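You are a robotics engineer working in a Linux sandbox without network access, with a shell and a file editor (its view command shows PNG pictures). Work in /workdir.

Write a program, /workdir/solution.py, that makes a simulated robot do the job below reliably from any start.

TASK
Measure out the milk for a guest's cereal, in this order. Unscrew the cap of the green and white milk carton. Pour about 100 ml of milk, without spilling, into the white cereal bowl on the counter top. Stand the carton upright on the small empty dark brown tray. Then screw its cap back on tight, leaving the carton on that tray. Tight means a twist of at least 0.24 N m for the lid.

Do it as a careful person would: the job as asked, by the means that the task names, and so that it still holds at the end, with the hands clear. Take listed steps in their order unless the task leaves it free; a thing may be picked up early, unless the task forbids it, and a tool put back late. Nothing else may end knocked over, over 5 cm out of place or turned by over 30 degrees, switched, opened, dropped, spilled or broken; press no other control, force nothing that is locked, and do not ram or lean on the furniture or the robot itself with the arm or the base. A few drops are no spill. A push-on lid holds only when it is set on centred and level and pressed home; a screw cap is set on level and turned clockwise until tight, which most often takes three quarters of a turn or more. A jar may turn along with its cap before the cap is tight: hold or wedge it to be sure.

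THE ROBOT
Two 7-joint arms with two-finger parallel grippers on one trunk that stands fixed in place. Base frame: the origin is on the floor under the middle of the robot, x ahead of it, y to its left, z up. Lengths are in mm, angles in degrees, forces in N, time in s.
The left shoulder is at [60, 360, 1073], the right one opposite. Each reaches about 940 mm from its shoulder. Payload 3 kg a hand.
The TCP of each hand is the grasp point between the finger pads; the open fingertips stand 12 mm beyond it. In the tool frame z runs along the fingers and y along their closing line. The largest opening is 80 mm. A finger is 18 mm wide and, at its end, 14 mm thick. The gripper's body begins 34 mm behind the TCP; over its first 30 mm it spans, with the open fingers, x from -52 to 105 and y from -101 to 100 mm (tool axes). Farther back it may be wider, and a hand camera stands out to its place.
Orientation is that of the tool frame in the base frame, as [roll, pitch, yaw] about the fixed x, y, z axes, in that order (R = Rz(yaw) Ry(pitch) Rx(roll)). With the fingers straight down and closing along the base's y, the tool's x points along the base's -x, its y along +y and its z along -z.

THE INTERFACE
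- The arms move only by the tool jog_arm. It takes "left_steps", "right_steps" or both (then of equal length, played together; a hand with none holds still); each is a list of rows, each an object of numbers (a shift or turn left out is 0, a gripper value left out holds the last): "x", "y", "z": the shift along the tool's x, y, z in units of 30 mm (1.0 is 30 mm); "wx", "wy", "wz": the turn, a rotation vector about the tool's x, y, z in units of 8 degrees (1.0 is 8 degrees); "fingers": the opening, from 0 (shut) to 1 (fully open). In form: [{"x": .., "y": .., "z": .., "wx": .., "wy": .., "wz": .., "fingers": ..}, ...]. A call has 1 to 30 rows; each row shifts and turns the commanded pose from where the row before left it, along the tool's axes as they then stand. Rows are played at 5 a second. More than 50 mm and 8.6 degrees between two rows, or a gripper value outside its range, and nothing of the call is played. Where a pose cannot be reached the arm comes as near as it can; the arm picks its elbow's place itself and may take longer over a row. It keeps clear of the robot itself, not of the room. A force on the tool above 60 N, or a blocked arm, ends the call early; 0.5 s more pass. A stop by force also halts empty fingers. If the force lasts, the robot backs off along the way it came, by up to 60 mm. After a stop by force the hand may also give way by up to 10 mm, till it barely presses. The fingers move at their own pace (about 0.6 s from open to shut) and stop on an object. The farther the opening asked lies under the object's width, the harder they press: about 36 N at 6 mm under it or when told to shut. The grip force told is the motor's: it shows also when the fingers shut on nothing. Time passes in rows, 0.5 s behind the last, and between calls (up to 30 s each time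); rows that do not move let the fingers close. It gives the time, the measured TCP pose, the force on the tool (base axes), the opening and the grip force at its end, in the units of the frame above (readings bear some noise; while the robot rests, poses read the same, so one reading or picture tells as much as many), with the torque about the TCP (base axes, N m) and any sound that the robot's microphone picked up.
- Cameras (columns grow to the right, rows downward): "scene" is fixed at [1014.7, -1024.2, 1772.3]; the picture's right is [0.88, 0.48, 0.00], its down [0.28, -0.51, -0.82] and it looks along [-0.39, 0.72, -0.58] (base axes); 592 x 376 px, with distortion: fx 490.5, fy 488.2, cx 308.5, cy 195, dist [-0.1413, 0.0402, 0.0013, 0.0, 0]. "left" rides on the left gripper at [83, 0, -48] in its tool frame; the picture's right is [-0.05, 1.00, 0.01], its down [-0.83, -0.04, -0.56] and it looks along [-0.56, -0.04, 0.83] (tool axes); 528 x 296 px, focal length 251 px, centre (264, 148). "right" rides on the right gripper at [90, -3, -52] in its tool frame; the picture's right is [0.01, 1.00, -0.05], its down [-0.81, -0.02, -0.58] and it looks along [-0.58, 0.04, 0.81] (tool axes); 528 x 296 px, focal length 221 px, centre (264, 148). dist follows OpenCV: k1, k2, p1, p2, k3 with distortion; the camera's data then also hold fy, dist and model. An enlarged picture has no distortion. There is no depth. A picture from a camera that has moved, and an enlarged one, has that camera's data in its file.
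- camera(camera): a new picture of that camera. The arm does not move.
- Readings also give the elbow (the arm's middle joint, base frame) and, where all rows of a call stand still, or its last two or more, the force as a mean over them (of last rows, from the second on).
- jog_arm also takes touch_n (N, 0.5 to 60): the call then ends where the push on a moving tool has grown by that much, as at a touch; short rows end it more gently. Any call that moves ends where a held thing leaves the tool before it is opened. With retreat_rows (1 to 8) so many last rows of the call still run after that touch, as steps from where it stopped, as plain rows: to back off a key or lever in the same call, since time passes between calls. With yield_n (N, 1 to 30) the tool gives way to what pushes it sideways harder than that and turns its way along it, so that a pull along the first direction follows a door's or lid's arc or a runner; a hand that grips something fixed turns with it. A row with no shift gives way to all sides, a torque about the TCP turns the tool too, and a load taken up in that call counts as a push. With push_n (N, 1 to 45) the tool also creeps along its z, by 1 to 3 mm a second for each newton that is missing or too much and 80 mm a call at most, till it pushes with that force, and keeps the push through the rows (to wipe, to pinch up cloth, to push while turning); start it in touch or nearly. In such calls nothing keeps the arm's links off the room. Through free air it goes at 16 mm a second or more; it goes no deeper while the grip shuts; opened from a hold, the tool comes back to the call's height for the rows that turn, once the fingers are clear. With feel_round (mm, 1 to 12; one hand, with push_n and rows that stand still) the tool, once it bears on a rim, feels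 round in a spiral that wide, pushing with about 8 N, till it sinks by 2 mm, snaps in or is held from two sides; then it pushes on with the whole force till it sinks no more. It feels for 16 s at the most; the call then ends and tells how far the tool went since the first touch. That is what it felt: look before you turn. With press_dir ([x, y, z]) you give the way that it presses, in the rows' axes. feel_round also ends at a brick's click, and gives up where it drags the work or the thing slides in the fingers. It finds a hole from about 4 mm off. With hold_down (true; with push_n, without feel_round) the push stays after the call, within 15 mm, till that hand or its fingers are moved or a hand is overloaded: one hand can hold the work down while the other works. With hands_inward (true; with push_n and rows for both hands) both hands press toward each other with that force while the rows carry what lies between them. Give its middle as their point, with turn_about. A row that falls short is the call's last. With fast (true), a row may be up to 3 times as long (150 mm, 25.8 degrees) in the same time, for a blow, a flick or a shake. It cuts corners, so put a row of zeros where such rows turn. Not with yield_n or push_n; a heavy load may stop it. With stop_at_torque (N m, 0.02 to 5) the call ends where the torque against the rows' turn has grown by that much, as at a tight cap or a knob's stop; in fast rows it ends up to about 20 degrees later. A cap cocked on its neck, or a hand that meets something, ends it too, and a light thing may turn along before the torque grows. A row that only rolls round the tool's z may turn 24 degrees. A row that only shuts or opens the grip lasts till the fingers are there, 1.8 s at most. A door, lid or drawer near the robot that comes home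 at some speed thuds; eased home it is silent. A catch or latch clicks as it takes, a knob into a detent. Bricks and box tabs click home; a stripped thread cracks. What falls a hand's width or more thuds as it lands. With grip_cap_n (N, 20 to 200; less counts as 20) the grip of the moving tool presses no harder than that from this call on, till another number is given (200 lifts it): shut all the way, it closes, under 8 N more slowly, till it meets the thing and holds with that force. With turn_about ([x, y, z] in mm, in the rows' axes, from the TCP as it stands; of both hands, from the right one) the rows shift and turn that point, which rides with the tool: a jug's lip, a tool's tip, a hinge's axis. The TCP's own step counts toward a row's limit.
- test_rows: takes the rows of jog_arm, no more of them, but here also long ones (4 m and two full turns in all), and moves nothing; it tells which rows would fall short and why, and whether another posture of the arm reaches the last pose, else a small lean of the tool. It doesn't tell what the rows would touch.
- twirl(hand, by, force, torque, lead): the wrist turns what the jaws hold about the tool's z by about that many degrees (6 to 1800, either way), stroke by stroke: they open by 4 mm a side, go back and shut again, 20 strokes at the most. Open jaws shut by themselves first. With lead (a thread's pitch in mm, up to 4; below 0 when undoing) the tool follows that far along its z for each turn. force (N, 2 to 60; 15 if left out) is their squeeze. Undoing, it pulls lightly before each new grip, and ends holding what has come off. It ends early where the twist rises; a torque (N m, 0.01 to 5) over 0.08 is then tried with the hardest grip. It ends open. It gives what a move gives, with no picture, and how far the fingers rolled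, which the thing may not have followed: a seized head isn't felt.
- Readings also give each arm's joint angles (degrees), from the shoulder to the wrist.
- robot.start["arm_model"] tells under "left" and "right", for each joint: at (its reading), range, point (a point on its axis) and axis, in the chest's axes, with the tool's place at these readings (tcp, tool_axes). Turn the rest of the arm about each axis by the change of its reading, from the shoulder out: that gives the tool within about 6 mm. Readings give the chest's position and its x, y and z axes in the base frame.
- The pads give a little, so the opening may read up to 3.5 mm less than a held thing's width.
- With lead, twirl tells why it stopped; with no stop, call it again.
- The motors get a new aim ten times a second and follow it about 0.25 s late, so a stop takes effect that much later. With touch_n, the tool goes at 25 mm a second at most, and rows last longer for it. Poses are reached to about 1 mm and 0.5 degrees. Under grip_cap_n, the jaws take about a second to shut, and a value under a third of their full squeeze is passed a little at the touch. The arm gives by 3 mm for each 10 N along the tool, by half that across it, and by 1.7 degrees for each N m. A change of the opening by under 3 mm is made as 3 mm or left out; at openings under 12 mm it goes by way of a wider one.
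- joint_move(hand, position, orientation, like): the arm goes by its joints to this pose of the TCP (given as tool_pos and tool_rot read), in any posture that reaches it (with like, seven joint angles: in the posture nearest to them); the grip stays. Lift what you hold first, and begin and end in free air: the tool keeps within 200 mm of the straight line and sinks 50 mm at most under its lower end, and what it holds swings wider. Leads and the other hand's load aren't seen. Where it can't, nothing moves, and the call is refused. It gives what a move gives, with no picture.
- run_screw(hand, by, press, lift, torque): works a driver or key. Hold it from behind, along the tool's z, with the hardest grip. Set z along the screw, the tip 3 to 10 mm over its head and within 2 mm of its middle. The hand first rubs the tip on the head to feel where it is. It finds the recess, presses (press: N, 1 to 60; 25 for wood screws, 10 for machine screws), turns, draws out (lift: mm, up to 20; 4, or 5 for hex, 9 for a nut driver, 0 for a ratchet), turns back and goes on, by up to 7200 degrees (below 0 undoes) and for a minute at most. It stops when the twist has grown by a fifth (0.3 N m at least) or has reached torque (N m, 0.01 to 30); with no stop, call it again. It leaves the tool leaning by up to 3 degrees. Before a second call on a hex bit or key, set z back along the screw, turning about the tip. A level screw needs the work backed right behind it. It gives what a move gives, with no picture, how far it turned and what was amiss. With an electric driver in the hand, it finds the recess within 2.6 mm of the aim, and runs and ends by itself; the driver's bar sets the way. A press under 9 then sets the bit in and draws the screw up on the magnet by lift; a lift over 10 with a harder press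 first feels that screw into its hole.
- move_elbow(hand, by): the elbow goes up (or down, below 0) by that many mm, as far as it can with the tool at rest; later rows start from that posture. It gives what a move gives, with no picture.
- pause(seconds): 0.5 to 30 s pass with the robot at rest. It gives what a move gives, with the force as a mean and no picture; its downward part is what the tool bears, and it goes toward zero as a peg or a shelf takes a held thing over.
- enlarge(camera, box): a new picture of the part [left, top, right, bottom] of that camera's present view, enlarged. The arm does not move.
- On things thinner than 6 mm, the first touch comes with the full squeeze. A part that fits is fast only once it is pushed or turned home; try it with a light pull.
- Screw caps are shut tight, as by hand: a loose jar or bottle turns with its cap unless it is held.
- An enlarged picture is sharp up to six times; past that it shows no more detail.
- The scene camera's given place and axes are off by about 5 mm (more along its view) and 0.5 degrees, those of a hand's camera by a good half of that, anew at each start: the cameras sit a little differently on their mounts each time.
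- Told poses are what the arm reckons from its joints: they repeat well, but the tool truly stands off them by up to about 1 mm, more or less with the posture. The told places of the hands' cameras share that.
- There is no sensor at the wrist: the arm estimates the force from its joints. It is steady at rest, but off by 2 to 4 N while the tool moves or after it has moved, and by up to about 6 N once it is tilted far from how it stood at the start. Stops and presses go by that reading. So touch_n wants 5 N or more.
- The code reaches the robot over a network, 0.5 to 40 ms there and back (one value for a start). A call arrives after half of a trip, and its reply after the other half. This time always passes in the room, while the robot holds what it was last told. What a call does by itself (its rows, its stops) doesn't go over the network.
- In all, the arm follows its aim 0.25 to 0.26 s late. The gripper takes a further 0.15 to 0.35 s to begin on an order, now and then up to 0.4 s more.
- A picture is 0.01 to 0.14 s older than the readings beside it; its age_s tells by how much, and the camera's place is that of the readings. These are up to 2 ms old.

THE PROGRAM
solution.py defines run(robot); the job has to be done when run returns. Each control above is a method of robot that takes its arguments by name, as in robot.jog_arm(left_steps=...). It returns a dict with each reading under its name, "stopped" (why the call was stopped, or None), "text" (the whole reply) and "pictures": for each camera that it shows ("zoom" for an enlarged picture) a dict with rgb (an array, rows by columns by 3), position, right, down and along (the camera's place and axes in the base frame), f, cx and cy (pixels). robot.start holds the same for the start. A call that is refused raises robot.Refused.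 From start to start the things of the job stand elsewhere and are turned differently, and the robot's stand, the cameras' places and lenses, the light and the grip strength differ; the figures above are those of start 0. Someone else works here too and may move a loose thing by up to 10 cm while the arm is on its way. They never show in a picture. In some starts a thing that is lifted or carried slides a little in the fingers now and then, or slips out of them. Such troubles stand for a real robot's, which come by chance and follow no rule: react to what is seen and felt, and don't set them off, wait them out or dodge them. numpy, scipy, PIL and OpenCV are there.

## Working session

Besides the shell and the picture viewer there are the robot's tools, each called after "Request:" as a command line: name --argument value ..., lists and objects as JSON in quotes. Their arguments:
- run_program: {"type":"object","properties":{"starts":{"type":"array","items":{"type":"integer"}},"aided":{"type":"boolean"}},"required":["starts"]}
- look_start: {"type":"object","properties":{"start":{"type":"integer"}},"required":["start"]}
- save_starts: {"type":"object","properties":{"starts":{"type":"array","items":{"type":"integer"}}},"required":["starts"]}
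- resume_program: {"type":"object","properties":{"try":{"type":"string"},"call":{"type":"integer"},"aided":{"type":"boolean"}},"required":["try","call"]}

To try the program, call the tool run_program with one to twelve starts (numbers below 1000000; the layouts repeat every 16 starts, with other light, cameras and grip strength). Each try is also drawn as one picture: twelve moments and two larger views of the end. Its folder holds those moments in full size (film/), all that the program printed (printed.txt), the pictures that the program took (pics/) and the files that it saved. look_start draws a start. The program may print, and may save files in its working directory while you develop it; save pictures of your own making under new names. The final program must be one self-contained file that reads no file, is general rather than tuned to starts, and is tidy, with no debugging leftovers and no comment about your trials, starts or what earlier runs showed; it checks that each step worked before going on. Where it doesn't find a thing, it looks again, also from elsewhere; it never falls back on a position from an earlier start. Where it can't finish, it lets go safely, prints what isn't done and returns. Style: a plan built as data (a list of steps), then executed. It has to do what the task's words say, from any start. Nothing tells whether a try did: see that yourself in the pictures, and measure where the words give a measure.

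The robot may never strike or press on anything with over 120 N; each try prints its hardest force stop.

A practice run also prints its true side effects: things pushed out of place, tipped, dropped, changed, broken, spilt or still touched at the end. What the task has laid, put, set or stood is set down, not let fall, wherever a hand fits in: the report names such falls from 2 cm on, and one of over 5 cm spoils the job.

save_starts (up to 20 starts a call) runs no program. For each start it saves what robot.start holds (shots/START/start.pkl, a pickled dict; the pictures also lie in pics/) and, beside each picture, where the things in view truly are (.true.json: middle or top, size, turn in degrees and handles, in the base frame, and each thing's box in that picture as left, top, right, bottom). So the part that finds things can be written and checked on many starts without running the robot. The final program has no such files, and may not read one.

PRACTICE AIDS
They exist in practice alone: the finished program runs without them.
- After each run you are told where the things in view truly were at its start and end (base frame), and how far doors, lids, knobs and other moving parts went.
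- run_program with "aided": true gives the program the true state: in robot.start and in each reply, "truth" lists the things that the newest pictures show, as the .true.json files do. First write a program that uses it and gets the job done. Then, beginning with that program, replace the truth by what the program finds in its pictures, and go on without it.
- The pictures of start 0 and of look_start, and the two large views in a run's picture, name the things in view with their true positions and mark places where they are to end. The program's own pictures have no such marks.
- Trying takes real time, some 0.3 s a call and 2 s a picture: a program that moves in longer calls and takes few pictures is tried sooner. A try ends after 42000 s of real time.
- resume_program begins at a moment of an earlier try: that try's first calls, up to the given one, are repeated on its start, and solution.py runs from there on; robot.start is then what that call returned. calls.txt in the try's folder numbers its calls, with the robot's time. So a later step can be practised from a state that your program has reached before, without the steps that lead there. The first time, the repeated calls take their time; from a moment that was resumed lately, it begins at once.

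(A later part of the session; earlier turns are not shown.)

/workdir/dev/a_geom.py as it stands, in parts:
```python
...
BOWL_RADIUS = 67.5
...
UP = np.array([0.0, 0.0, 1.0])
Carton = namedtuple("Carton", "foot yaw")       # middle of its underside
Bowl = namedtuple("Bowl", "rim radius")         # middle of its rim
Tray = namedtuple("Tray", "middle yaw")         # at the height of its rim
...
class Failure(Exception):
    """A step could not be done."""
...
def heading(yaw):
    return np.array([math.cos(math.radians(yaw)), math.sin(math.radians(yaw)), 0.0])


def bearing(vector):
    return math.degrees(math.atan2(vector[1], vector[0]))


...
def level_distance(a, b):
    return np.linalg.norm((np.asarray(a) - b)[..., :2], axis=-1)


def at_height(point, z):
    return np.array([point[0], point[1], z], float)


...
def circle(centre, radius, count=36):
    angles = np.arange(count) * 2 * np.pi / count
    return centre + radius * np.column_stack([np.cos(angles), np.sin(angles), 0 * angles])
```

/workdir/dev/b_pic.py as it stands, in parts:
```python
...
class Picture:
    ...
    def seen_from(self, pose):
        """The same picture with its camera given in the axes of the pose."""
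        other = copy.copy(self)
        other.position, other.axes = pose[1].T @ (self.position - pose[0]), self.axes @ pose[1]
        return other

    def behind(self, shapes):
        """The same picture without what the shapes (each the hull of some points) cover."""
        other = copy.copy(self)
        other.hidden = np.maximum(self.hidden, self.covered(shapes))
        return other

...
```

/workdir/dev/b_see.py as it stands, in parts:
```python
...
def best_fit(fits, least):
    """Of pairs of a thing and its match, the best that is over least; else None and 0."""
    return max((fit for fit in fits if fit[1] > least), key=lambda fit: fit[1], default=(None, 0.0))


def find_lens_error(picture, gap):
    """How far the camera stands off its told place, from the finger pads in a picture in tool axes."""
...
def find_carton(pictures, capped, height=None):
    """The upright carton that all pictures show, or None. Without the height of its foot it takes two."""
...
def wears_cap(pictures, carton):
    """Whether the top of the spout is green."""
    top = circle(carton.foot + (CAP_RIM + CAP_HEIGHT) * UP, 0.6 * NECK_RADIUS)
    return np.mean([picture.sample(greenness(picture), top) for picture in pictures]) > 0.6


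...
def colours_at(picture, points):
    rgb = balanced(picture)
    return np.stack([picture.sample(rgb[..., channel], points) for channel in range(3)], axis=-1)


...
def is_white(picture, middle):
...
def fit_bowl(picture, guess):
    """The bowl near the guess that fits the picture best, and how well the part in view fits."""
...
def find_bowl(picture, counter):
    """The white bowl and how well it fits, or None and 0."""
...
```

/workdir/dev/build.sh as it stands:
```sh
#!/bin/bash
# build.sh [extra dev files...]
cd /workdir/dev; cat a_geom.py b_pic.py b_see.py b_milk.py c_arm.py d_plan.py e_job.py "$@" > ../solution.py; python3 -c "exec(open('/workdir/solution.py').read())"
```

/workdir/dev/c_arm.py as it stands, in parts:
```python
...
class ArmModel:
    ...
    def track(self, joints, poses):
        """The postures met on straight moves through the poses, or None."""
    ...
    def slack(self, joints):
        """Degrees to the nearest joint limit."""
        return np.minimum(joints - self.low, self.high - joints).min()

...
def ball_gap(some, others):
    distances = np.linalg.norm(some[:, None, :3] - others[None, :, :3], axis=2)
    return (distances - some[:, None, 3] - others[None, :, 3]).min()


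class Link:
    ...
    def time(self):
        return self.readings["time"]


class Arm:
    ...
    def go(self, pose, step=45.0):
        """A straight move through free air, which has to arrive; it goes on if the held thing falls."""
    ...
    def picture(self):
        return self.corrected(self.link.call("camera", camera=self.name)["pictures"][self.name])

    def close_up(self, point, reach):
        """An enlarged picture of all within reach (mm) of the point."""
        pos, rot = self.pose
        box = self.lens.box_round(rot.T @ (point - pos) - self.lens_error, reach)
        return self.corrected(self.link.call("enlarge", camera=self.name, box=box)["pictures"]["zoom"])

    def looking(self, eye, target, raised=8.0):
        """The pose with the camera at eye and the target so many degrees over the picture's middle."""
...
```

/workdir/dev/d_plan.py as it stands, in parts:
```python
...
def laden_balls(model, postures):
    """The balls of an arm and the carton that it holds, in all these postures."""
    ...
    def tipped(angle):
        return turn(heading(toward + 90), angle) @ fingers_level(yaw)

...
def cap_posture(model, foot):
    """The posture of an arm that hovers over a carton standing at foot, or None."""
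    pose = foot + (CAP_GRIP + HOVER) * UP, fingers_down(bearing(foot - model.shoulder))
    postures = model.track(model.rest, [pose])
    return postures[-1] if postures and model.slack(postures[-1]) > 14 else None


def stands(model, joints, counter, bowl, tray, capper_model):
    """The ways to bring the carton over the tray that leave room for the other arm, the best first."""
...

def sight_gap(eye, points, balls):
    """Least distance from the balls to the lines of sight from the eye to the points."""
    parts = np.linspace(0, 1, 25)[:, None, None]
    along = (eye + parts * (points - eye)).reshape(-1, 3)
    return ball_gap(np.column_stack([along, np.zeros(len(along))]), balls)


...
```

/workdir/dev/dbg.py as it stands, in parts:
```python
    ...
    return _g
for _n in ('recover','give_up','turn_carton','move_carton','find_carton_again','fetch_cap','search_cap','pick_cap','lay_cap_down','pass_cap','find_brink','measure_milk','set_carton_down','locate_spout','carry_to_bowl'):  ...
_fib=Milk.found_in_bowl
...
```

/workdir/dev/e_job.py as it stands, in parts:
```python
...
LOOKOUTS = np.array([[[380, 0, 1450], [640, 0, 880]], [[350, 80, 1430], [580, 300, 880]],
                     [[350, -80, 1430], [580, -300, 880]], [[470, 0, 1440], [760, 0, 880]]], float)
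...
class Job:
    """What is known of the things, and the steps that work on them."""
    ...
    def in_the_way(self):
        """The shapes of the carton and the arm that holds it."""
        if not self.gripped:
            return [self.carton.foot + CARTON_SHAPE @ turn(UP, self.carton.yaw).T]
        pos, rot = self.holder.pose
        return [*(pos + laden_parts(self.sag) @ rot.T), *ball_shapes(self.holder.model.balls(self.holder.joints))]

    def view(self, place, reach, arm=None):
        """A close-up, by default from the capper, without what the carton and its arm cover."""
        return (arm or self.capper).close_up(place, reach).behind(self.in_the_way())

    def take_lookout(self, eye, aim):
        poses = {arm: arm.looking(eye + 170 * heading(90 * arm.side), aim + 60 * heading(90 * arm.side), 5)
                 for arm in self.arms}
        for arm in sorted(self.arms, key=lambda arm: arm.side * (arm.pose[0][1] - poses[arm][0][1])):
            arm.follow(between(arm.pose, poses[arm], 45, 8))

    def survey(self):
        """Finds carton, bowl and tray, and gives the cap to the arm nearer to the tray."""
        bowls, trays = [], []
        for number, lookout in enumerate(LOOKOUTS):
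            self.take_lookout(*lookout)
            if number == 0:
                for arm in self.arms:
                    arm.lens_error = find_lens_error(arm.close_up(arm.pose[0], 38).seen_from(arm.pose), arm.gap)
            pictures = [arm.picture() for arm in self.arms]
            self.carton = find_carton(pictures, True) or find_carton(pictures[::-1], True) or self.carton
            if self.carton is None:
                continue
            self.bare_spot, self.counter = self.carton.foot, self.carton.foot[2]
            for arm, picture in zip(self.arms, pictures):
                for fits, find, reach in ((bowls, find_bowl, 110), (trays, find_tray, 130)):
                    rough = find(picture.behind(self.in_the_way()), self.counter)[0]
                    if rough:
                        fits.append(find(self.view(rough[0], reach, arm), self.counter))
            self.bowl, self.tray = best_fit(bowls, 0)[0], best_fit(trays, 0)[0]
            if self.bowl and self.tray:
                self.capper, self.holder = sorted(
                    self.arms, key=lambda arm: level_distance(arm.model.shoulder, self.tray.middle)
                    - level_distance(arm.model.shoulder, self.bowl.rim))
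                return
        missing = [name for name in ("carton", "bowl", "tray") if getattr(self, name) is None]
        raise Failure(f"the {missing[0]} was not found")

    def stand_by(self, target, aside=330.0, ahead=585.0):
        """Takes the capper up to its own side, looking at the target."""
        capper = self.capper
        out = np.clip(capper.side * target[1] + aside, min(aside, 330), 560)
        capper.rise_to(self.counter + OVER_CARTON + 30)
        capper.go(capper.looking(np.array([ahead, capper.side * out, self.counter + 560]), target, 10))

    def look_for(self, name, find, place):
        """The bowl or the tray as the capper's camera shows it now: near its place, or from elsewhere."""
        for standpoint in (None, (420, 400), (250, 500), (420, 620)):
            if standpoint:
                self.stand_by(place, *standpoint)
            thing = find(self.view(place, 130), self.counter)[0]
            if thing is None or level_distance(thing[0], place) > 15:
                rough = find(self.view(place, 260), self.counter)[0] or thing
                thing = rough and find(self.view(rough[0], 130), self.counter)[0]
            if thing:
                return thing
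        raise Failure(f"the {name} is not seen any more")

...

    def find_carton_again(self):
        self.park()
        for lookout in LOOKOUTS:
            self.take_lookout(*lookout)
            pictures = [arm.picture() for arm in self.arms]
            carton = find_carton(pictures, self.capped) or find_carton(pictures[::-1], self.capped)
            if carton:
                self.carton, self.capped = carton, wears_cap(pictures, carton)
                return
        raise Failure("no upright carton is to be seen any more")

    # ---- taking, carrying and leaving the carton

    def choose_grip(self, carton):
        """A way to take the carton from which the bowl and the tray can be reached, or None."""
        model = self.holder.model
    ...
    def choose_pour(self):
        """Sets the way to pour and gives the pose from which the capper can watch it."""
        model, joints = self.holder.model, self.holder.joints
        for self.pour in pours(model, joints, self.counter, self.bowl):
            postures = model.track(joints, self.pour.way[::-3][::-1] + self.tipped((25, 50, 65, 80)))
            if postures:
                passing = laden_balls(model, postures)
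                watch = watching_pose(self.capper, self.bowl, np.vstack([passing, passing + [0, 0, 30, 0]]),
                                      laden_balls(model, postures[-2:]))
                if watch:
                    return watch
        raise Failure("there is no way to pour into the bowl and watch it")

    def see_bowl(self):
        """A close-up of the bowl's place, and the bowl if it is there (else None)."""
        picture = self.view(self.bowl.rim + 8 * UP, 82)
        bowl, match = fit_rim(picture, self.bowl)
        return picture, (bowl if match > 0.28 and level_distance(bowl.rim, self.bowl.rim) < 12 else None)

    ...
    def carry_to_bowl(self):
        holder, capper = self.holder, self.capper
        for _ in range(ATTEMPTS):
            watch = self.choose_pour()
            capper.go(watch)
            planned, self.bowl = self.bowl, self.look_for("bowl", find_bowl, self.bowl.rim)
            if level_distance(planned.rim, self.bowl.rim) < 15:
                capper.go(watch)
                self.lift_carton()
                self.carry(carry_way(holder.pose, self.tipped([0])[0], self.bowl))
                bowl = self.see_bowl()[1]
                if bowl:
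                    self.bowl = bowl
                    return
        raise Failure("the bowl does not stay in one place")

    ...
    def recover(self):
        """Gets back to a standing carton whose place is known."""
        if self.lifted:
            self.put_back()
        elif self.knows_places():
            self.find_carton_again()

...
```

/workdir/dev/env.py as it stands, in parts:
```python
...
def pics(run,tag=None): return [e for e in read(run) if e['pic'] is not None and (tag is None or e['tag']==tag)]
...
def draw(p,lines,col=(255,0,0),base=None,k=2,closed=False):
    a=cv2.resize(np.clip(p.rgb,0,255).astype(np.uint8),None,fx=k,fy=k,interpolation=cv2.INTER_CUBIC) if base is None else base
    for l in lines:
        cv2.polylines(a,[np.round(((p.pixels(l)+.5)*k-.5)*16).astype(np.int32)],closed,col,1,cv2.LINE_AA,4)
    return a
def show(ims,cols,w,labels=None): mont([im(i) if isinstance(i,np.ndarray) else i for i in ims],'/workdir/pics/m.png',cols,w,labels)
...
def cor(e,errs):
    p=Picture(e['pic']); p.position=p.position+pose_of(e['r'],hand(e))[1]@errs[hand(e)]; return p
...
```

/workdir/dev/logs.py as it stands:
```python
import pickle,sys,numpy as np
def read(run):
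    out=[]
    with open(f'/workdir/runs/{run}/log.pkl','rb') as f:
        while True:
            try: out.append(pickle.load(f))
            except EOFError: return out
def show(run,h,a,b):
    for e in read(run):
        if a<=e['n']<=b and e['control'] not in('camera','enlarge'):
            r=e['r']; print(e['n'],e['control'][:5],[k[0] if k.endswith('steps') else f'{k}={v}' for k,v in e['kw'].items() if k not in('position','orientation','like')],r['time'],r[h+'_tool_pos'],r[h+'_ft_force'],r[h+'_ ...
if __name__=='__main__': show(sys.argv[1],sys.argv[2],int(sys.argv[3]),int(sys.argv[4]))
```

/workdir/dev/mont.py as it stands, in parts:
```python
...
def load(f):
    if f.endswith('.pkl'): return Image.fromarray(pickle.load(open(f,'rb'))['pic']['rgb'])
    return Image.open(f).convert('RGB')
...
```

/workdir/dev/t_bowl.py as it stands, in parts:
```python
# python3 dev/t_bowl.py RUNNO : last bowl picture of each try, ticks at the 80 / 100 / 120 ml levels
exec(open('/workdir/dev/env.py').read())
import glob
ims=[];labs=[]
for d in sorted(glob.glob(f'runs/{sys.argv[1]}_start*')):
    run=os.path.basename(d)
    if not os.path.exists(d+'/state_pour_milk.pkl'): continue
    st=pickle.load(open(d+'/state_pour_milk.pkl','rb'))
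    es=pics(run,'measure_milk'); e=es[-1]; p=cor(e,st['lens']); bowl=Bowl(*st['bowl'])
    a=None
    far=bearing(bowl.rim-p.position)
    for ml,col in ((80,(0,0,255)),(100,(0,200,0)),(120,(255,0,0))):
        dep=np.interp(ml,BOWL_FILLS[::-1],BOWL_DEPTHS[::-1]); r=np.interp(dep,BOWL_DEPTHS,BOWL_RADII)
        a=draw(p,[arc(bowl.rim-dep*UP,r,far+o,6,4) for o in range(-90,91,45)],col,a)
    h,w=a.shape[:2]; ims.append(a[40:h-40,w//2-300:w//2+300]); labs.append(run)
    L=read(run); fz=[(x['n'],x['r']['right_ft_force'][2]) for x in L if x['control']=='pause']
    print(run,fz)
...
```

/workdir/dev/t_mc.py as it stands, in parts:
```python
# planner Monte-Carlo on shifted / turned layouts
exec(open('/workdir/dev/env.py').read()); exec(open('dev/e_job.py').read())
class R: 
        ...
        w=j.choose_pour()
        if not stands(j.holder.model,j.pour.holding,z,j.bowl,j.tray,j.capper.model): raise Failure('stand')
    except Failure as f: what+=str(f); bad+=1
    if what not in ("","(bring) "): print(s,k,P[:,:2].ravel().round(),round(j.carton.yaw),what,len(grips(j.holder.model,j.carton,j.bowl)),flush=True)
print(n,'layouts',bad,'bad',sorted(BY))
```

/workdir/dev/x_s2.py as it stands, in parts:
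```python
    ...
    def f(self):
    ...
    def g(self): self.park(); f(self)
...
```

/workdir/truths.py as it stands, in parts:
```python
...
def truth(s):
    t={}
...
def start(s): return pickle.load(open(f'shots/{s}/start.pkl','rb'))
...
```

```bash
cd /workdir && cat > /tmp/b.py <<'E'
exec(open('/workdir/dev/env.py').read())
run='019_start4'; st=pickle.load(open(f'runs/{run}/state_survey.pkl','rb')); ims=[];labs=[]
true=Bowl(np.array([613,-272,st['counter']+56]),67.5)
for e in pics(run,'carry_to_bowl')[:8]:
    p=cor(e,st['lens']); b,m=find_bowl(p,st['counter']); f=fit_bowl(p,true)
    pts=np.vstack([circle(true.rim,k*BOWL_RADIUS) for k in (.3,.6,.85)]); ins=colours_at(p,pts); ar=np.percentile(colours_at(p,circle(true.rim,1.5*BOWL_RADIUS))[:,1],70)
    print(e['n'],p.position,b and b.rim,round(m,2),'fit',round(f[1],2),'white',is_white(p,true.rim),round(np.median(ins[:,1])/ar,2),round(np.median(ins.min(1)/(ins.max(1)+1)),2))
    ims.append(draw(p,[circle(true.rim,75)],k=1)); labs.append(str(e['n']))
show(ims,4,350,labs)
E
python3 /tmp/b.py
```

```text
36 [ 641.1  128.8 1278.4] None 0.0 fit 0.26 white True 0.87 0.97
37 [ 641.2  128.4 1277.8] None 0.0 fit 0.18 white True 0.87 0.94
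38 [ 641.2  128.4 1277.9] None 0.0 fit 0.14 white True 0.89 0.97
40 [ 399.7  332.5 1430.5] None 0.0 fit -0.13 white False 0.64 0.7
41 [ 399.9  332.3 1430.9] None 0.0 fit -0.27 white False 0.64 0.78
43 [ 500.4  252.3 1432.6] None 0.0 fit 0.29 white False 0.44 0.62
44 [ 500.2  251.9 1432.2] None 0.0 fit 0.26 white False 0.45 0.68
46 [ 619.   332.4 1431.5] None 0.0 fit 0.1 white True 0.75 0.91
```

View /workdir/pics/m.png

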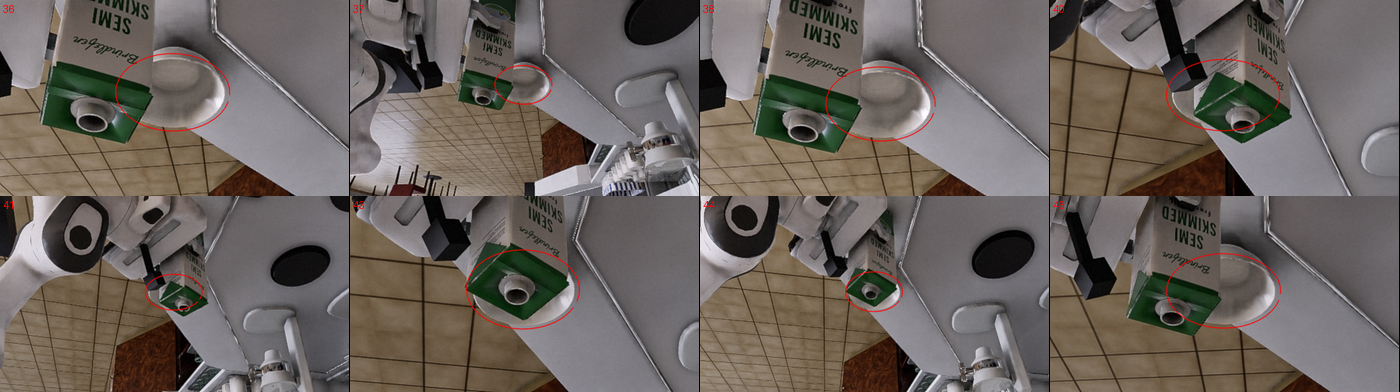

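```bash
cd /workdir && cp dev/d_plan.py /tmp/d_plan_old.py && cp dev/e_job.py /tmp/e_job_old.py && python3 - <<'E'
p='dev/d_plan.py'; s=open(p).read()
old=s[s.index('def sight_gap'):]
new='''def hidden_share(eye, points, balls):
    """The share of the points that the balls hide from the eye."""
    along = eye + np.linspace(0, 1, 25)[:, None, None] * (points - eye)
    return (np.linalg.norm(along[..., None, :] - balls[:, :3], axis=-1) < balls[:, 3]).any(axis=(0, 2)).mean()


def watching_pose(arm, place, passing, obstacles):
    """A pose that looks steeply at the place, clear of the balls passing and least blocked by each obstacle."""
    found = []
    outline = circle(place - 10 * UP, BOWL_RADIUS, 24)
    for slant, out, up in itertools.product(range(-60, 61, 15), (220, 270, 330, 400), (280, 350, 430)):
        eye = place + out * heading(bearing(arm.model.shoulder - place) + slant) + up * UP
        if level_distance(eye, 0) > level_distance(place, 0):
            continue
        pose = arm.looking(eye, place, 12)
        postures = arm.model.track(arm.joints, [pose])
        if postures is None or arm.model.slack(postures[-1]) < 15:
            continue
        if ball_gap(arm.model.balls(postures[-1]), passing) > 30:
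            hidden = sum(hidden_share(eye, outline, balls) for balls in obstacles)
            found.append((pose, min(math.degrees(math.atan2(up, out)), 55) - 0.01 * up - 40 * hidden))
    return best_fit(found, -np.inf)[0]

'''
s=s.replace(old,new); open(p,'w').write(s)

p='dev/e_job.py'; s=open(p).read()
old=s[s.index('                watch = watching_pose(self.capper, self.bowl,'):s.index('                if watch:')]
new='''                watch = watching_pose(self.capper, self.bowl.rim, np.vstack([passing, passing + [0, 0, 30, 0]]),
                                      [laden_balls(model, [joints]), laden_balls(model, postures[-2:])])
'''
s=s.replace(old,new)
old=s[s.index('    def look_for('):s.index('            thing = find(self.view(place, 130), self.counter)[0]\n            if thing is None')]
new='''    def look_past_carton(self, place):
        balls = laden_balls(self.holder.model, [self.holder.joints])
        self.capper.go(watching_pose(self.capper, place, balls, [balls] * 3) or self.capper.pose)

    def look_for(self, name, find, place):
        """The bowl or the tray as the capper's camera shows it now: near its place, or from elsewhere."""
        for standpoint in ("here", "past the carton", (420, 400), (420, 620)):
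            if standpoint == "past the carton":
                self.look_past_carton(place)
            elif standpoint != "here":
                self.stand_by(place, *standpoint)
'''
s=s.replace(old,new)
s=s.replace('''planned, self.bowl = self.bowl, self.look_for("bowl", find_bowl, self.bowl.rim)''','''planned, self.bowl = self.bowl, self.see_bowl()[1] or self.look_for("bowl", find_bowl, self.bowl.rim)''')
old=s[s.index('    def survey(self):'):s.index('            if self.bowl and self.tray:')]
new='''    def close_fits(self, pictures, find, reach):
        """Where find sees its thing in the two hands' pictures: the thing and its match in a close-up."""
        roughs = [find(picture.behind(self.in_the_way()), self.counter)[0] for picture in pictures]
        return [find(self.view(rough[0], reach, arm), self.counter) for arm, rough in zip(self.arms, roughs) if rough]

    def survey(self):
        """Finds carton, bowl and tray, and gives the cap to the arm nearer to the tray."""
        bowls, trays = [], []
        for number, lookout in enumerate(LOOKOUTS):
            self.take_lookout(*lookout)
            if number == 0:
                for arm in self.arms:
                    arm.lens_error = find_lens_error(arm.close_up(arm.pose[0], 38).seen_from(arm.pose), arm.gap)
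            pictures = [arm.picture() for arm in self.arms]
            self.carton = find_carton(pictures, True) or find_carton(pictures[::-1], True) or self.carton
            if self.carton is None:
                continue
            self.bare_spot, self.counter = self.carton.foot, self.carton.foot[2]
            bowls += self.close_fits(pictures, find_bowl, 110)
            trays += self.close_fits(pictures, find_tray, 130)
            self.bowl, self.tray = best_fit(bowls, 0)[0], best_fit(trays, 0)[0]
'''
s=s.replace(old,new)
s=s.replace('''                self.carton, self.capped = carton, wears_cap(pictures, carton)
                return
        raise Failure("no upright carton is to be seen any more")

    # ---- taking''','''                self.carton, self.capped = carton, wears_cap(pictures, carton)
                bowl = best_fit(self.close_fits(pictures, find_bowl, 110), 0)[0]
                if bowl and level_distance(bowl.rim, self.bowl.rim) < 150:
                    self.bowl = bowl
                return
        raise Failure("no upright carton is to be seen any more")

    # ---- taking''')
s=s.replace("    def find_carton_again(self):\n","    def survey_again(self):\n        \"\"\"Takes the hands away and looks where the carton and the bowl are now.\"\"\"\n").replace("self.find_carton_again()","self.survey_again()")
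open(p,'w').write(s)
p='dev/dbg.py'; s=open(p).read(); open(p,'w').write(s.replace('find_carton_again','survey_again'))
p='dev/t_mc.py'; s=open(p).read()
s=s.replace("        if not stands(","""        eye=w[0]+w[1]@j.capper.lens.position; m_=j.holder.model; ps=m_.track(j.pour.holding,j.tipped((25,50,65,80))); o=circle(j.bowl.rim-10*UP,BOWL_RADIUS,24)
        W.append((level_distance(eye,j.bowl.rim),eye[2]-j.bowl.rim[2],100*hidden_share(eye,o,laden_balls(m_,[g.holding])),100*hidden_share(eye,o,laden_balls(m_,ps[-2:]))))
        if not stands(""").replace("BY=[]","BY=[]; W=[]").replace("sorted(BY))","len(BY),'turned'); print(np.percentile(W,[5,25,50,75,90,97,100],axis=0).T)")
open(p,'w').write(s)
E
dev/build.sh; python3 dev/t_mc.py 3 200 | tail -12 | cut -c1-200
```

```text
11 1 [ 613.  -76.  786. -472.  570.  204.] 150 there is no way to pour into the bowl and watch it 3
3 3 [643. 268. 791. 337. 431. 425.] 39 the carton, bowl and tray can't all be reached 0
307 layouts 2 bad 17 turned
[[220.  220.  270.  330.  400.  400.  400. ]
 [280.  350.  350.  350.  430.  430.  430. ]
 [  0.    0.    0.    0.    0.   24.5  50. ]
 [ 12.5  20.8  25.   29.2  33.3  45.8 100. ]]
```

```bash
cd /workdir && sed -i 's/(220, 270, 330, 400), (280, 350, 430)/(170, 220, 270, 330, 400, 480), (280, 350, 430)/' dev/d_plan.py && python3 - <<'E'
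p='dev/d_plan.py'; s=open(p).read()
s=s.replace('''            found.append((pose, min(math.degrees(math.atan2(up, out)), 55) - 0.01 * up - 40 * hidden))
''','''            steepness = min(math.degrees(math.atan2(up, out)), 55)
            found.append((pose, steepness + 0.06 * min(out, 220) - 0.01 * up - 40 * hidden))
''')
open(p,'w').write(s)
E
cat > /tmp/w.py <<'E'
exec(open('/workdir/dev/env.py').read()); exec(open('dev/e_job.py').read())
class R: Refused=Exception
for s in range(16):
    r=R(); r.start=truths.start(s); T=truths.truth(s); j=Job(r); c=T['milk carton']; z=j.counter=c['foot_top_z'][0]
    j.carton=Carton(at_height(c['centre'],z),c['yaw']); j.bowl=Bowl(at_height(T['cereal bowl']['centre'],z+56),67.5); j.tray=Tray(at_height(T['bill tray']['centre'],z+12),T['bill tray']['yaw'])
    j.capper,j.holder=j.arms; g=j.choose_grip(j.carton); RD=j.link.readings; RD['right_joint angles']=g.holding
    cp=cap_posture(j.capper.model,j.carton.foot); RD['left_joint angles']=j.capper.model.rest if cp is None else cp
    t0=time.time(); w=j.choose_pour(); t=time.time()-t0
    eye=w[0]+w[1]@j.capper.lens.position; m=j.holder.model; ps=m.track(j.pour.holding,j.tipped((25,50,65,80))); o=circle(j.bowl.rim-10*UP,BOWL_RADIUS,24)
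    print(s,w[0].round(),round(level_distance(eye,j.bowl.rim)),round(eye[2]-j.bowl.rim[2]),round(100*hidden_share(eye,o,laden_balls(m,[g.holding]))),round(100*hidden_share(eye,o,laden_balls(m,ps[-2:]))),round(t,1))
E
python3 /tmp/w.py; for s in 208 209 210 211 212 213 214 215; do python3 - <<E
import sys; sys.path.insert(0,'/workdir/dev')
from logs import read
print([e['r']['left_tool_pos'] for e in read('018_start$s') if e['tag']=='find_brink'][0],end=' ')
E
done
```

```text
0 [ 682. -128. 1207.] 270 280 0 21 0.4
1 [ 692.    3. 1191.] 220 280 0 21 0.5
2 [ 630.  -10. 1361.] 400 430 0 21 0.5
3 [ 686.  361. 1249.] 220 350 0 17 0.6
4 [ 586. -155. 1251.] 220 350 0 33 0.5
5 [ 644.  -98. 1249.] 270 350 0 25 0.5
6 [ 663.   87. 1196.] 220 280 0 12 0.5
7 [ 587. -167. 1273.] 330 350 0 42 0.4
8 [ 606.  -74. 1252.] 270 350 0 25 0.6
9 [ 600. -132. 1260.] 330 350 0 29 0.7
10 [ 730.  -19. 1208.] 220 280 0 21 0.6
11 [ 602.  -95. 1348.] 400 430 0 21 0.5
12 [ 573.  -90. 1352.] 400 430 0 21 0.5
13 [ 594. -121. 1277.] 400 350 0 25 0.5
14 [ 572.  -92. 1335.] 330 430 0 25 0.5
15 [ 593.  -69. 1324.] 270 430 0 29 0.5
[677.8, -1.3, 1278.3] [703.7, 66.8, 1270.2] [638.4, -74.5, 1218.2] [716.5, 321.0, 1186.4] [631.6, -43.0, 1206.8] [678.4, -44.1, 1270.6] [695.2, 54.6, 1166.7] [638.8, -83.3, 1231.5] 
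```

```bash
cd /workdir && dev/build.sh dbg.py
```

```text
(no output)
```

Request:
run_program --starts '[216,217,218,219,220,221,222,223,226,227,228,231]'

```text
start 216: the program ran to its end; ended at 185 s after 129 calls; force stops 0; side effects: none; picture: runs/020_start216/film.png
truly, at the start (base frame, mm): milk carton middle [650.0, -29.0, 996.0], turned 164.0 degrees; cereal bowl middle [697.0, -225.0, 908.0], turned -129.0 degrees; bill tray middle [606.0, 236.0, 885.0], turned 94.0 degrees; lid middle [650.0, -29.0, 1110.0], turned 164.0 degrees; butter portion middle [783.0, 314.0, 901.0], turned -154.0 degrees; butter portion middle [783.0, 314.0, 891.0], turned -77.0 degrees
truly, at the end (base frame, mm): milk carton middle [608.0, 241.0, 1000.0], turned -177.0 degrees; cereal bowl middle [697.0, -225.0, 908.0], turned -129.0 degrees; bill tray middle [606.0, 236.0, 885.0], turned 94.0 degrees; lid middle [608.0, 241.0, 1114.0], turned -87.0 degrees; butter portion middle [783.0, 314.0, 901.0], turned -154.0 degrees; breakfast plate middle [627.0, 242.0, 764.0], turned -96.0 degrees; butter portion middle [783.0, 314.0, 891.0], turned -77.0 degrees; butter portion middle [769.0, 378.0, 891.0], turned 143.0 degrees; breakfast plate middle [627.0, 242.0, 747.0], turned 91.0 degrees; butter portion middle [830.0, 265.0, 891.0], turned 11.0 degrees; butter portion middle [770.0, 439.0, 891.0], turned -1.0 degrees; butter tray middle [806.0, 389.0, 895.0], turned -88.0 degrees; butter portion middle [838.0, 330.0, 891.0], turned -122.0 degrees; butter portion middle [826.0, 390.0, 911.0], turned -97.0 degrees; butter portion middle [826.0, 390.0, 901.0], turned -98.0 degrees; butter portion middle [826.0, 390.0, 891.0], turned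 96.0 degrees
truly, parts that move: single dispenser knob turns from 0 (shut) to 360 (open) degrees: -0 at the start, -0 to -0 on the way, -0 at the end
Done, with about 113 ml of milk in the bowl.

start 217: the program ran to its end; ended at 207 s after 133 calls; force stops 0; side effects: none; picture: runs/020_start217/film.png
truly, at the start (base frame, mm): milk carton middle [727.0, -88.0, 994.0], turned -93.0 degrees; cereal bowl middle [780.0, -283.0, 906.0], turned -119.0 degrees; bill tray middle [636.0, 68.0, 883.0], turned -101.0 degrees; lid middle [721.0, -88.0, 1109.0], turned -93.0 degrees
truly, at the end (base frame, mm): milk carton middle [652.0, 69.0, 997.0], turned -101.0 degrees; cereal bowl middle [780.0, -283.0, 906.0], turned -119.0 degrees; bill tray middle [638.0, 68.0, 883.0], turned -101.0 degrees; lid middle [652.0, 69.0, 1112.0], turned 8.0 degrees; butter portion middle [823.0, 193.0, 900.0], turned -156.0 degrees; butter portion middle [823.0, 193.0, 888.0], turned -79.0 degrees; butter portion middle [811.0, 258.0, 888.0], turned 140.0 degrees; butter portion middle [867.0, 142.0, 888.0], turned 9.0 degrees; butter portion middle [878.0, 207.0, 888.0], turned -124.0 degrees; butter portion middle [814.0, 318.0, 888.0], turned -3.0 degrees; butter tray middle [849.0, 267.0, 893.0], turned -91.0 degrees; butter portion middle [869.0, 267.0, 912.0], turned -99.0 degrees; butter portion middle [869.0, 267.0, 900.0], turned -100.0 degrees; butter portion middle [869.0, 267.0, 888.0], turned 94.0 degrees; hopper lid middle [898.0, -104.0, 903.0], turned -128.0 degrees; hopper lid middle [898.0, -104.0, 887.0], turned -128.0 degrees
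truly, parts that move: single dispenser knob turns from 0 (shut) to 360 (open) degrees: -0 at the start, -0 to -0 on the way, -0 at the end
Done, with about 113 ml of milk in the bowl.

start 218: the program ran to its end; ended at 206 s after 130 calls; force stops 0; side effects: none; picture: runs/020_start218/film.png
truly, at the start (base frame, mm): milk carton middle [522.0, -121.0, 1006.0], turned -96.0 degrees; cereal bowl middle [773.0, -134.0, 919.0], turned -70.0 degrees; bill tray middle [537.0, 229.0, 896.0], turned -86.0 degrees; lid middle [522.0, -121.0, 1121.0], turned -96.0 degrees
truly, at the end (base frame, mm): milk carton middle [542.0, 233.0, 1010.0], turned -85.0 degrees; cereal bowl middle [773.0, -134.0, 919.0], turned -70.0 degrees; bill tray middle [537.0, 229.0, 896.0], turned -86.0 degrees; lid middle [542.0, 233.0, 1125.0], turned 23.0 degrees
truly, parts that move: single dispenser knob turns from 0 (shut) to 360 (open) degrees: -0 at the start, -0 to -0 on the way, -0 at the end; right dispenser knob turns from 0 (shut) to 360 (open) degrees: 0 at the start, 0 to 0 on the way, 0 at the end
Done, with about 101 ml of milk in the bowl.

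start 219: the program ran to its end; ended at 240 s after 139 calls; force stops 0; side effects: none; picture: runs/020_start219/film.png
truly, at the start (base frame, mm): milk carton middle [629.0, -30.0, 994.0], turned -150.0 degrees; cereal bowl middle [757.0, -357.0, 906.0], turned -42.0 degrees; bill tray middle [571.0, 247.0, 884.0], turned -95.0 degrees; lid middle [629.0, -30.0, 1109.0], turned -150.0 degrees
truly, at the end (base frame, mm): milk carton middle [579.0, 249.0, 998.0], turned -96.0 degrees; cereal bowl middle [757.0, -357.0, 906.0], turned -42.0 degrees; bill tray middle [572.0, 248.0, 884.0], turned -95.0 degrees; lid middle [579.0, 249.0, 1113.0], turned -37.0 degrees
truly, parts that move: single dispenser knob turns from 0 (shut) to 360 (open) degrees: -0 at the start, -0 to -0 on the way, -0 at the end
Done, with about 105 ml of milk in the bowl.

start 220: the program ran to its end; ended at 219 s after 135 calls; force stops 0; side effects: none; picture: runs/020_start220/film.png
truly, at the start (base frame, mm): milk carton middle [551.0, -54.0, 998.0], turned -144.0 degrees; cereal bowl middle [712.0, -358.0, 911.0], turned 174.0 degrees; bill tray middle [597.0, 207.0, 887.0], turned 87.0 degrees; lid middle [551.0, -54.0, 1112.0], turned -144.0 degrees
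truly, at the end (base frame, mm): milk carton middle [603.0, 208.0, 1002.0], turned -94.0 degrees; cereal bowl middle [712.0, -358.0, 911.0], turned 174.0 degrees; bill tray middle [597.0, 207.0, 887.0], turned 87.0 degrees; lid middle [603.0, 208.0, 1117.0], turned -36.0 degrees; butter portion middle [771.0, 275.0, 893.0], turned 146.0 degrees; breakfast plate middle [607.0, 152.0, 767.0], turned -4.0 degrees; butter portion middle [790.0, 212.0, 905.0], turned -150.0 degrees; butter portion middle [790.0, 212.0, 893.0], turned -73.0 degrees; butter portion middle [768.0, 335.0, 893.0], turned 3.0 degrees; breakfast plate middle [608.0, 152.0, 750.0], turned -177.0 degrees; butter tray middle [808.0, 289.0, 897.0], turned -85.0 degrees; butter portion middle [828.0, 290.0, 916.0], turned -93.0 degrees; butter portion middle [767.0, 405.0, 893.0], turned 128.0 degrees; butter portion middle [828.0, 290.0, 905.0], turned -94.0 degrees; butter portion middle [828.0, 290.0, 893.0], turned 100.0 degrees; butter portion middle [839.0, 166.0, 893.0], turned 15.0 degrees
truly, parts that move: single dispenser knob turns from 0 (shut) to 360 (open) degrees: -0 at the start, -0 to -0 on the way, -0 at the end
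Done, with about 100 ml of milk in the bowl.

start 221: the program ran to its end; ended at 185 s after 117 calls; force stops 0; side effects: none; picture: runs/020_start221/film.png
truly, at the start (base frame, mm): milk carton middle [572.0, -123.0, 1000.0], turned -60.0 degrees; cereal bowl middle [624.0, -423.0, 911.0], turned 49.0 degrees; bill tray middle [580.0, 108.0, 889.0], turned -101.0 degrees; lid middle [572.0, -123.0, 1114.0], turned -60.0 degrees; single dispenser knob middle [852.0, -575.0, 1075.0], turned to -0.0 degrees (shut 0.0, open 360.0); single cereal hopper middle [915.0, -558.0, 1220.0], turned -75.0 degrees
truly, at the end (base frame, mm): milk carton middle [585.0, 110.0, 1004.0], turned -11.0 degrees; cereal bowl middle [624.0, -423.0, 911.0], turned 49.0 degrees; bill tray middle [580.0, 109.0, 889.0], turned -101.0 degrees; lid middle [585.0, 110.0, 1118.0], turned 45.0 degrees; butter portion middle [728.0, 245.0, 894.0], turned 34.0 degrees; butter portion middle [691.0, 305.0, 894.0], turned 159.0 degrees; breakfast plate middle [595.0, 95.0, 768.0], turned -75.0 degrees; butter portion middle [761.0, 195.0, 894.0], turned 177.0 degrees; breakfast plate middle [595.0, 95.0, 760.0], turned 137.0 degrees; breakfast plate middle [595.0, 95.0, 751.0], turned 112.0 degrees; breakfast plate middle [595.0, 95.0, 743.0], turned 179.0 degrees; butter tray middle [786.0, 226.0, 899.0], turned -54.0 degrees; butter portion middle [810.0, 150.0, 905.0], turned -119.0 degrees; butter portion middle [767.0, 293.0, 905.0], turned -107.0 degrees; butter portion middle [802.0, 237.0, 916.0], turned -62.0 degrees; butter portion middle [810.0, 150.0, 894.0], turned -42.0 degrees
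truly, parts that move: single dispenser knob turns from 0 (shut) to 360 (open) degrees: -0 at the start, -0 to -0 on the way, -0 at the end
Done, with about 105 ml of milk in the bowl.

start 222: the program ran to its end; ended at 218 s after 127 calls; force stops 0; side effects: none; picture: runs/020_start222/film.png
truly, at the start (base frame, mm): milk carton middle [586.0, -73.0, 999.0], turned 22.0 degrees; cereal bowl middle [679.0, -300.0, 912.0], turned -163.0 degrees; bill tray middle [591.0, 99.0, 889.0], turned -100.0 degrees; lid middle [586.0, -73.0, 1114.0], turned 22.0 degrees; single cereal hopper middle [957.0, -543.0, 1220.0], turned -73.0 degrees; butter portion middle [758.0, 164.0, 906.0], turned -169.0 degrees; single dispenser knob middle [895.0, -563.0, 1075.0], turned to -0.0 degrees (shut 0.0, open 360.0)
truly, at the end (base frame, mm): milk carton middle [591.0, 97.0, 1003.0], turned 79.0 degrees; cereal bowl middle [679.0, -300.0, 912.0], turned -163.0 degrees; bill tray middle [590.0, 99.0, 889.0], turned -100.0 degrees; lid middle [591.0, 97.0, 1118.0], turned 130.0 degrees; butter portion middle [758.0, 164.0, 906.0], turned -169.0 degrees; butter portion middle [758.0, 164.0, 894.0], turned -92.0 degrees; butter portion middle [760.0, 230.0, 894.0], turned 128.0 degrees; butter portion middle [790.0, 105.0, 894.0], turned -4.0 degrees; butter portion middle [815.0, 166.0, 894.0], turned -137.0 degrees; butter tray middle [800.0, 231.0, 899.0], turned -103.0 degrees; butter portion middle [777.0, 288.0, 894.0], turned -16.0 degrees; butter portion middle [819.0, 226.0, 917.0], turned -112.0 degrees; butter portion middle [819.0, 226.0, 906.0], turned -113.0 degrees; butter portion middle [819.0, 226.0, 894.0], turned 81.0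 degrees; butter portion middle [839.0, 289.0, 906.0], turned -157.0 degrees; butter portion middle [839.0, 289.0, 894.0], turned 80.0 degrees
truly, parts that move: single dispenser knob turns from 0 (shut) to 360 (open) degrees: -0 at the start, -0 to -0 on the way, -0 at the end
Done, with about 101 ml of milk in the bowl.

start 223: the program ran to its end; ended at 200 s after 120 calls; force stops 0; side effects: none; picture: runs/020_start223/film.png
truly, at the start (base frame, mm): milk carton middle [569.0, -48.0, 987.0], turned 44.0 degrees; cereal bowl middle [641.0, -233.0, 899.0], turned 25.0 degrees; bill tray middle [598.0, 138.0, 877.0], turned -101.0 degrees; lid middle [569.0, -48.0, 1102.0], turned 44.0 degrees
truly, at the end (base frame, mm): milk carton middle [607.0, 137.0, 991.0], turned 79.0 degrees; cereal bowl middle [641.0, -233.0, 899.0], turned 25.0 degrees; bill tray middle [598.0, 138.0, 877.0], turned -101.0 degrees; lid middle [607.0, 137.0, 1106.0], turned 139.0 degrees; butter portion middle [773.0, 244.0, 883.0], turned 149.0 degrees; butter portion middle [795.0, 182.0, 894.0], turned -147.0 degrees; butter portion middle [795.0, 182.0, 882.0], turned -70.0 degrees; butter portion middle [767.0, 304.0, 883.0], turned 6.0 degrees; butter tray middle [809.0, 260.0, 887.0], turned -82.0 degrees; butter portion middle [829.0, 262.0, 905.0], turned -90.0 degrees; butter portion middle [829.0, 262.0, 894.0], turned -91.0 degrees; butter portion middle [762.0, 374.0, 883.0], turned 131.0 degrees; butter portion middle [829.0, 262.0, 882.0], turned 102.0 degrees; butter portion middle [846.0, 139.0, 883.0], turned 17.0 degrees; butter portion middle [847.0, 204.0, 883.0], turned -116.0 degrees; butter portion middle [825.0,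 327.0, 894.0], turned -135.0 degrees
Done, with about 108 ml of milk in the bowl.

start 226: the program ran to its end; ended at 191 s after 121 calls; force stops 0; side effects: none; picture: runs/020_start226/film.png
truly, at the start (base frame, mm): milk carton middle [588.0, 21.0, 1003.0], turned -121.0 degrees; cereal bowl middle [699.0, -298.0, 915.0], turned -99.0 degrees; bill tray middle [577.0, 190.0, 893.0], turned -99.0 degrees; lid middle [588.0, 21.0, 1118.0], turned -121.0 degrees
truly, at the end (base frame, mm): milk carton middle [590.0, 194.0, 1007.0], turned -99.0 degrees; cereal bowl middle [699.0, -298.0, 915.0], turned -99.0 degrees; bill tray middle [576.0, 190.0, 892.0], turned -99.0 degrees; lid middle [590.0, 194.0, 1121.0], turned -11.0 degrees; butter portion middle [739.0, 337.0, 898.0], turned 170.0 degrees; butter portion middle [712.0, 390.0, 898.0], turned 27.0 degrees; butter portion middle [782.0, 286.0, 910.0], turned -126.0 degrees; butter portion middle [782.0, 286.0, 898.0], turned -49.0 degrees; bread plate middle [540.0, 408.0, 788.0], turned 119.0 degrees; butter portion middle [683.0, 454.0, 898.0], turned 152.0 degrees; butter tray middle [767.0, 364.0, 903.0], turned -61.0 degrees; bread plate middle [540.0, 408.0, 771.0], turned 7.0 degrees; butter portion middle [785.0, 374.0, 921.0], turned -69.0 degrees; butter portion middle [785.0, 374.0, 910.0], turned -70.0 degrees; bread plate middle [541.0, 407.0, 754.0], turned 11.0 degrees; butter portion middle [785.0, 374.0, 898.0], turned 124.0 degrees
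truly, parts that move: single dispenser knob turns from 0 (shut) to 360 (open) degrees: -0 at the start, -0 to -0 on the way, -0 at the end
Done, with about 98 ml of milk in the bowl.

start 227: the program ran to its end; ended at 209 s after 151 calls; force stops 0; side effects: none; picture: runs/020_start227/film.png
truly, at the start (base frame, mm): milk carton middle [610.0, 212.0, 1002.0], turned -154.0 degrees; cereal bowl middle [765.0, 263.0, 915.0], turned 108.0 degrees; bill tray middle [418.0, 393.0, 891.0], turned 105.0 degrees; lid middle [610.0, 212.0, 1116.0], turned -154.0 degrees
truly, at the end (base frame, mm): milk carton middle [426.0, 399.0, 1005.0], turned -149.0 degrees; cereal bowl middle [765.0, 263.0, 915.0], turned 108.0 degrees; bill tray middle [419.0, 394.0, 891.0], turned 105.0 degrees; lid middle [426.0, 399.0, 1120.0], turned -43.0 degrees
truly, parts that move: single dispenser knob turns from 0 (shut) to 360 (open) degrees: -0 at the start, -0 to -0 on the way, -0 at the end; left dispenser knob turns from 0 (shut) to 360 (open) degrees: 0 at the start, 0 to 0 on the way, 0 at the end; right dispenser knob turns from 0 (shut) to 360 (open) degrees: 0 at the start, 0 to 0 on the way, 0 at the end
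Done, with about 108 ml of milk in the bowl.

start 228: the program ran to its end; ended at 212 s after 132 calls; force stops 0; side effects: none; picture: runs/020_start228/film.png
truly, at the start (base frame, mm): milk carton middle [569.0, -93.0, 989.0], turned -26.0 degrees; cereal bowl middle [613.0, -272.0, 900.0], turned -101.0 degrees; bill tray middle [607.0, 57.0, 880.0], turned -170.0 degrees; lid middle [569.0, -93.0, 1104.0], turned -26.0 degrees; single dispenser knob middle [910.0, -393.0, 1065.0], turned to -0.0 degrees (shut 0.0, open 360.0)
truly, at the end (base frame, mm): milk carton middle [616.0, 56.0, 995.0], turned 9.0 degrees; cereal bowl middle [613.0, -272.0, 900.0], turned -101.0 degrees; bill tray middle [607.0, 57.0, 880.0], turned -170.0 degrees; lid middle [614.0, 55.0, 1109.0], turned 78.0 degrees; breakfast plate middle [550.0, -101.0, 817.0], turned -17.0 degrees; hopper lid middle [855.0, 130.0, 899.0], turned -86.0 degrees; butter portion middle [745.0, 308.0, 895.0], turned -116.0 degrees; hopper lid middle [855.0, 130.0, 883.0], turned -86.0 degrees; butter portion middle [745.0, 308.0, 884.0], turned -39.0 degrees; butter portion middle [694.0, 350.0, 884.0], turned -180.0 degrees; butter portion middle [659.0, 399.0, 884.0], turned 37.0 degrees; butter portion middle [811.0, 297.0, 884.0], turned 48.0 degrees; butter tray middle [717.0, 382.0, 889.0], turned -51.0 degrees; butter portion middle [733.0, 394.0, 906.0], turned -59.0 degrees; butter portion middle [778.0, 354.0, 884.0], turned -85.0 degrees; butter portion middle [733.0, 394.0, 895.0], turned -61.0 degrees
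truly, parts that move: single dispenser knob turns from 0 (shut) to 360 (open) degrees: -0 at the start, -0 to -0 on the way, -0 at the end
Done, with about 100 ml of milk in the bowl.

start 231: the program ran to its end; ended at 227 s after 139 calls; force stops 0; side effects: none; picture: runs/020_start231/film.png
truly, at the start (base frame, mm): milk carton middle [579.0, -151.0, 1003.0], turned -6.0 degrees; cereal bowl middle [693.0, -372.0, 917.0], turned -30.0 degrees; bill tray middle [558.0, 281.0, 893.0], turned 99.0 degrees; lid middle [579.0, -151.0, 1118.0], turned -6.0 degrees; butter portion middle [772.0, 121.0, 910.0], turned -153.0 degrees; butter portion middle [756.0, 186.0, 899.0], turned 143.0 degrees; butter portion middle [772.0, 121.0, 899.0], turned -76.0 degrees; butter portion middle [757.0, 246.0, 899.0], turned 0.0 degrees; butter portion middle [814.0, 198.0, 921.0], turned -96.0 degrees; butter portion middle [814.0, 198.0, 910.0], turned -97.0 degrees; butter tray middle [794.0, 197.0, 903.0], turned -88.0 degrees; butter portion middle [814.0, 198.0, 899.0], turned 96.0 degrees; butter portion middle [826.0, 138.0, 899.0], turned -122.0 degrees; butter portion middle [819.0, 73.0, 899.0], turned 11.0 degrees; butter portion middle [759.0, 316.0, 899.0], turned 125.0 degrees; butter portion middle [816.0, 263.0, 910.0], turned -141.0 degrees
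truly, at the end (base frame, mm): milk carton middle [567.0, 282.0, 1007.0], turned 9.0 degrees; cereal bowl middle [693.0, -372.0, 917.0], turned -30.0 degrees; bill tray middle [558.0, 281.0, 893.0], turned 99.0 degrees; lid middle [567.0, 282.0, 1122.0], turned 117.0 degrees; butter portion middle [757.0, 246.0, 899.0], turned 0.0 degrees; butter portion middle [759.0, 316.0, 899.0], turned 125.0 degrees; butter portion middle [756.0, 186.0, 899.0], turned 143.0 degrees; butter portion middle [772.0, 121.0, 910.0], turned -153.0 degrees; butter tray middle [794.0, 197.0, 903.0], turned -88.0 degrees; butter portion middle [772.0, 121.0, 899.0], turned -76.0 degrees; butter portion middle [814.0, 198.0, 921.0], turned -96.0 degrees; butter portion middle [816.0, 263.0, 910.0], turned -141.0 degrees; butter portion middle [814.0, 198.0, 910.0], turned -97.0 degrees; butter portion middle [816.0, 263.0, 899.0], turned 95.0 degrees; butter portion middle [814.0, 198.0, 899.0], turned 96.0 degrees; butter portion middle [826.0, 138.0, 899.0], turned -122.0 degrees
truly, parts that move: single dispenser knob turns from 0 (shut) to 360 (open) degrees: -0 at the start, -0 to -0 on the way, -0 at the end
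Done, with about 131 ml of milk in the bowl.
```

```bash
cd /workdir; cat > dev/milk.sh <<'E'
#!/bin/bash
for d in runs/$1_start*; do echo -n "${d##*start}: "; awk '$2=="stir"{n++; s=p" "$3; p=$3} $2=="pouring_tilts"{if(!k++)printf "[%d stirs ..%s] ",n,s; printf "rows%d ",NF-9} $2=="find_milk"{printf "%.0f/%.2f ",substr($3,2),$4} $2=="MILK"{printf "(%.0f>%.0f) | ",$5,$7+$3} /FAILURE|heard|recover/{printf "{%s} ",substr($0,1,90)} /TIGHT/{printf "T%d",$NF}' $d/notes.txt; echo; done
E
chmod +x dev/milk.sh; dev/milk.sh 020; python3 dev/t_bowl.py 020 >/dev/null
```

```text
216: [15 stirs ..0.017 0.088] rows14 61/0.41 60/0.41 (571>570) | rows9 117/0.65 113/0.62 (510>586) | T273
217: [13 stirs ..0.014 0.09] rows14 55/0.14 53/0.17 (657>645) | rows11 109/0.51 113/0.57 (592>660) | T282
218: [13 stirs ..0.03 0.172] rows14 68/0.38 69/0.35 (675>687) | rows7 103/0.52 101/0.55 (618>688) | T276{121 FAILURE the left hand did not arrive (out of reach) ['clear_hands', 'leave_carton', 's} {121 > recover 191.9} 
219: [15 stirs ..0.015 0.123] rows14 57/0.48 58/0.43 (576>572) | rows10 107/0.51 105/0.57 (514>578) | T259{128 FAILURE the left hand did not arrive (out of reach) ['clear_hands', 'leave_carton', 's} {128 > recover 220.9} 
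220: [14 stirs ..0.044 0.101] rows14 71/0.30 70/0.35 (629>643) | rows7 107/0.27 103/0.12 102/0.04 132/0.04 125/0.03 102/0.01 110/0.04 (573>643) | T266
221: [10 stirs ..0.009 0.052] rows14 62/0.26 62/0.29 (780>782) | rows9 104/0.62 105/0.70 (720>787) | T273
222: [14 stirs ..0.011 0.076] rows14 75/0.34 77/0.33 (626>649) | rows5 102/0.19 101/0.19 (573>651) | T265
223: [11 stirs ..0.014 0.051] rows14 53/0.59 53/0.58 (752>742) | rows11 111/0.78 108/0.91 (689>751) | T272
226: [11 stirs ..0.019 0.052] rows14 45/0.44 48/0.47 (752>735) | rows12 102/0.62 98/0.71 (687>733) | T273
227: [15 stirs ..0.022 0.069] rows14 49/0.45 48/0.38 (573>554) | rows12 109/0.70 108/0.71 (506>564) | T242{128 FAILURE the right hand did not arrive (out of reach) ['perform', 'clear_hands', 'leave} {128 > recover 187.6} {128 FAILURE joint_move was refused: it found no way there; nothing moved ['survey_again', } {128 FAILURE joint_move was refused: it found no way there; nothing moved ['park', 'swing',} {128 FAILURE joint_move was refused: it found no way there; nothing moved ['swing', 'swing'} {129 FAILURE joint_move was refused: it found no way there; nothing moved ['swing', 'swing'} {130 FAILURE joint_move was refused: it found no way there; nothing moved ['park', 'swing',} {130 FAILURE joint_move was refused: it found no way there; nothing moved ['swing', 'swing'} {131 FAILURE joint_move was refused: it found no way there; nothing moved ['swing', 'swing'} 
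228: [12 stirs ..0.014 0.052] rows15 75/0.24 75/0.23 (717>737) | rows6 138/0.06 92/0.01 92/0.04 93/0.11 94/0.12 95/0.13 95/0.12 (662>737) | T283
231: [15 stirs ..0.014 0.083] rows14 79/0.13 80/0.14 81/0.14 82/0.15 81/0.13 81/0.11 81/0.08 (573>573) | rows10 133/0.45 131/0.41 (513>609) | T273
```

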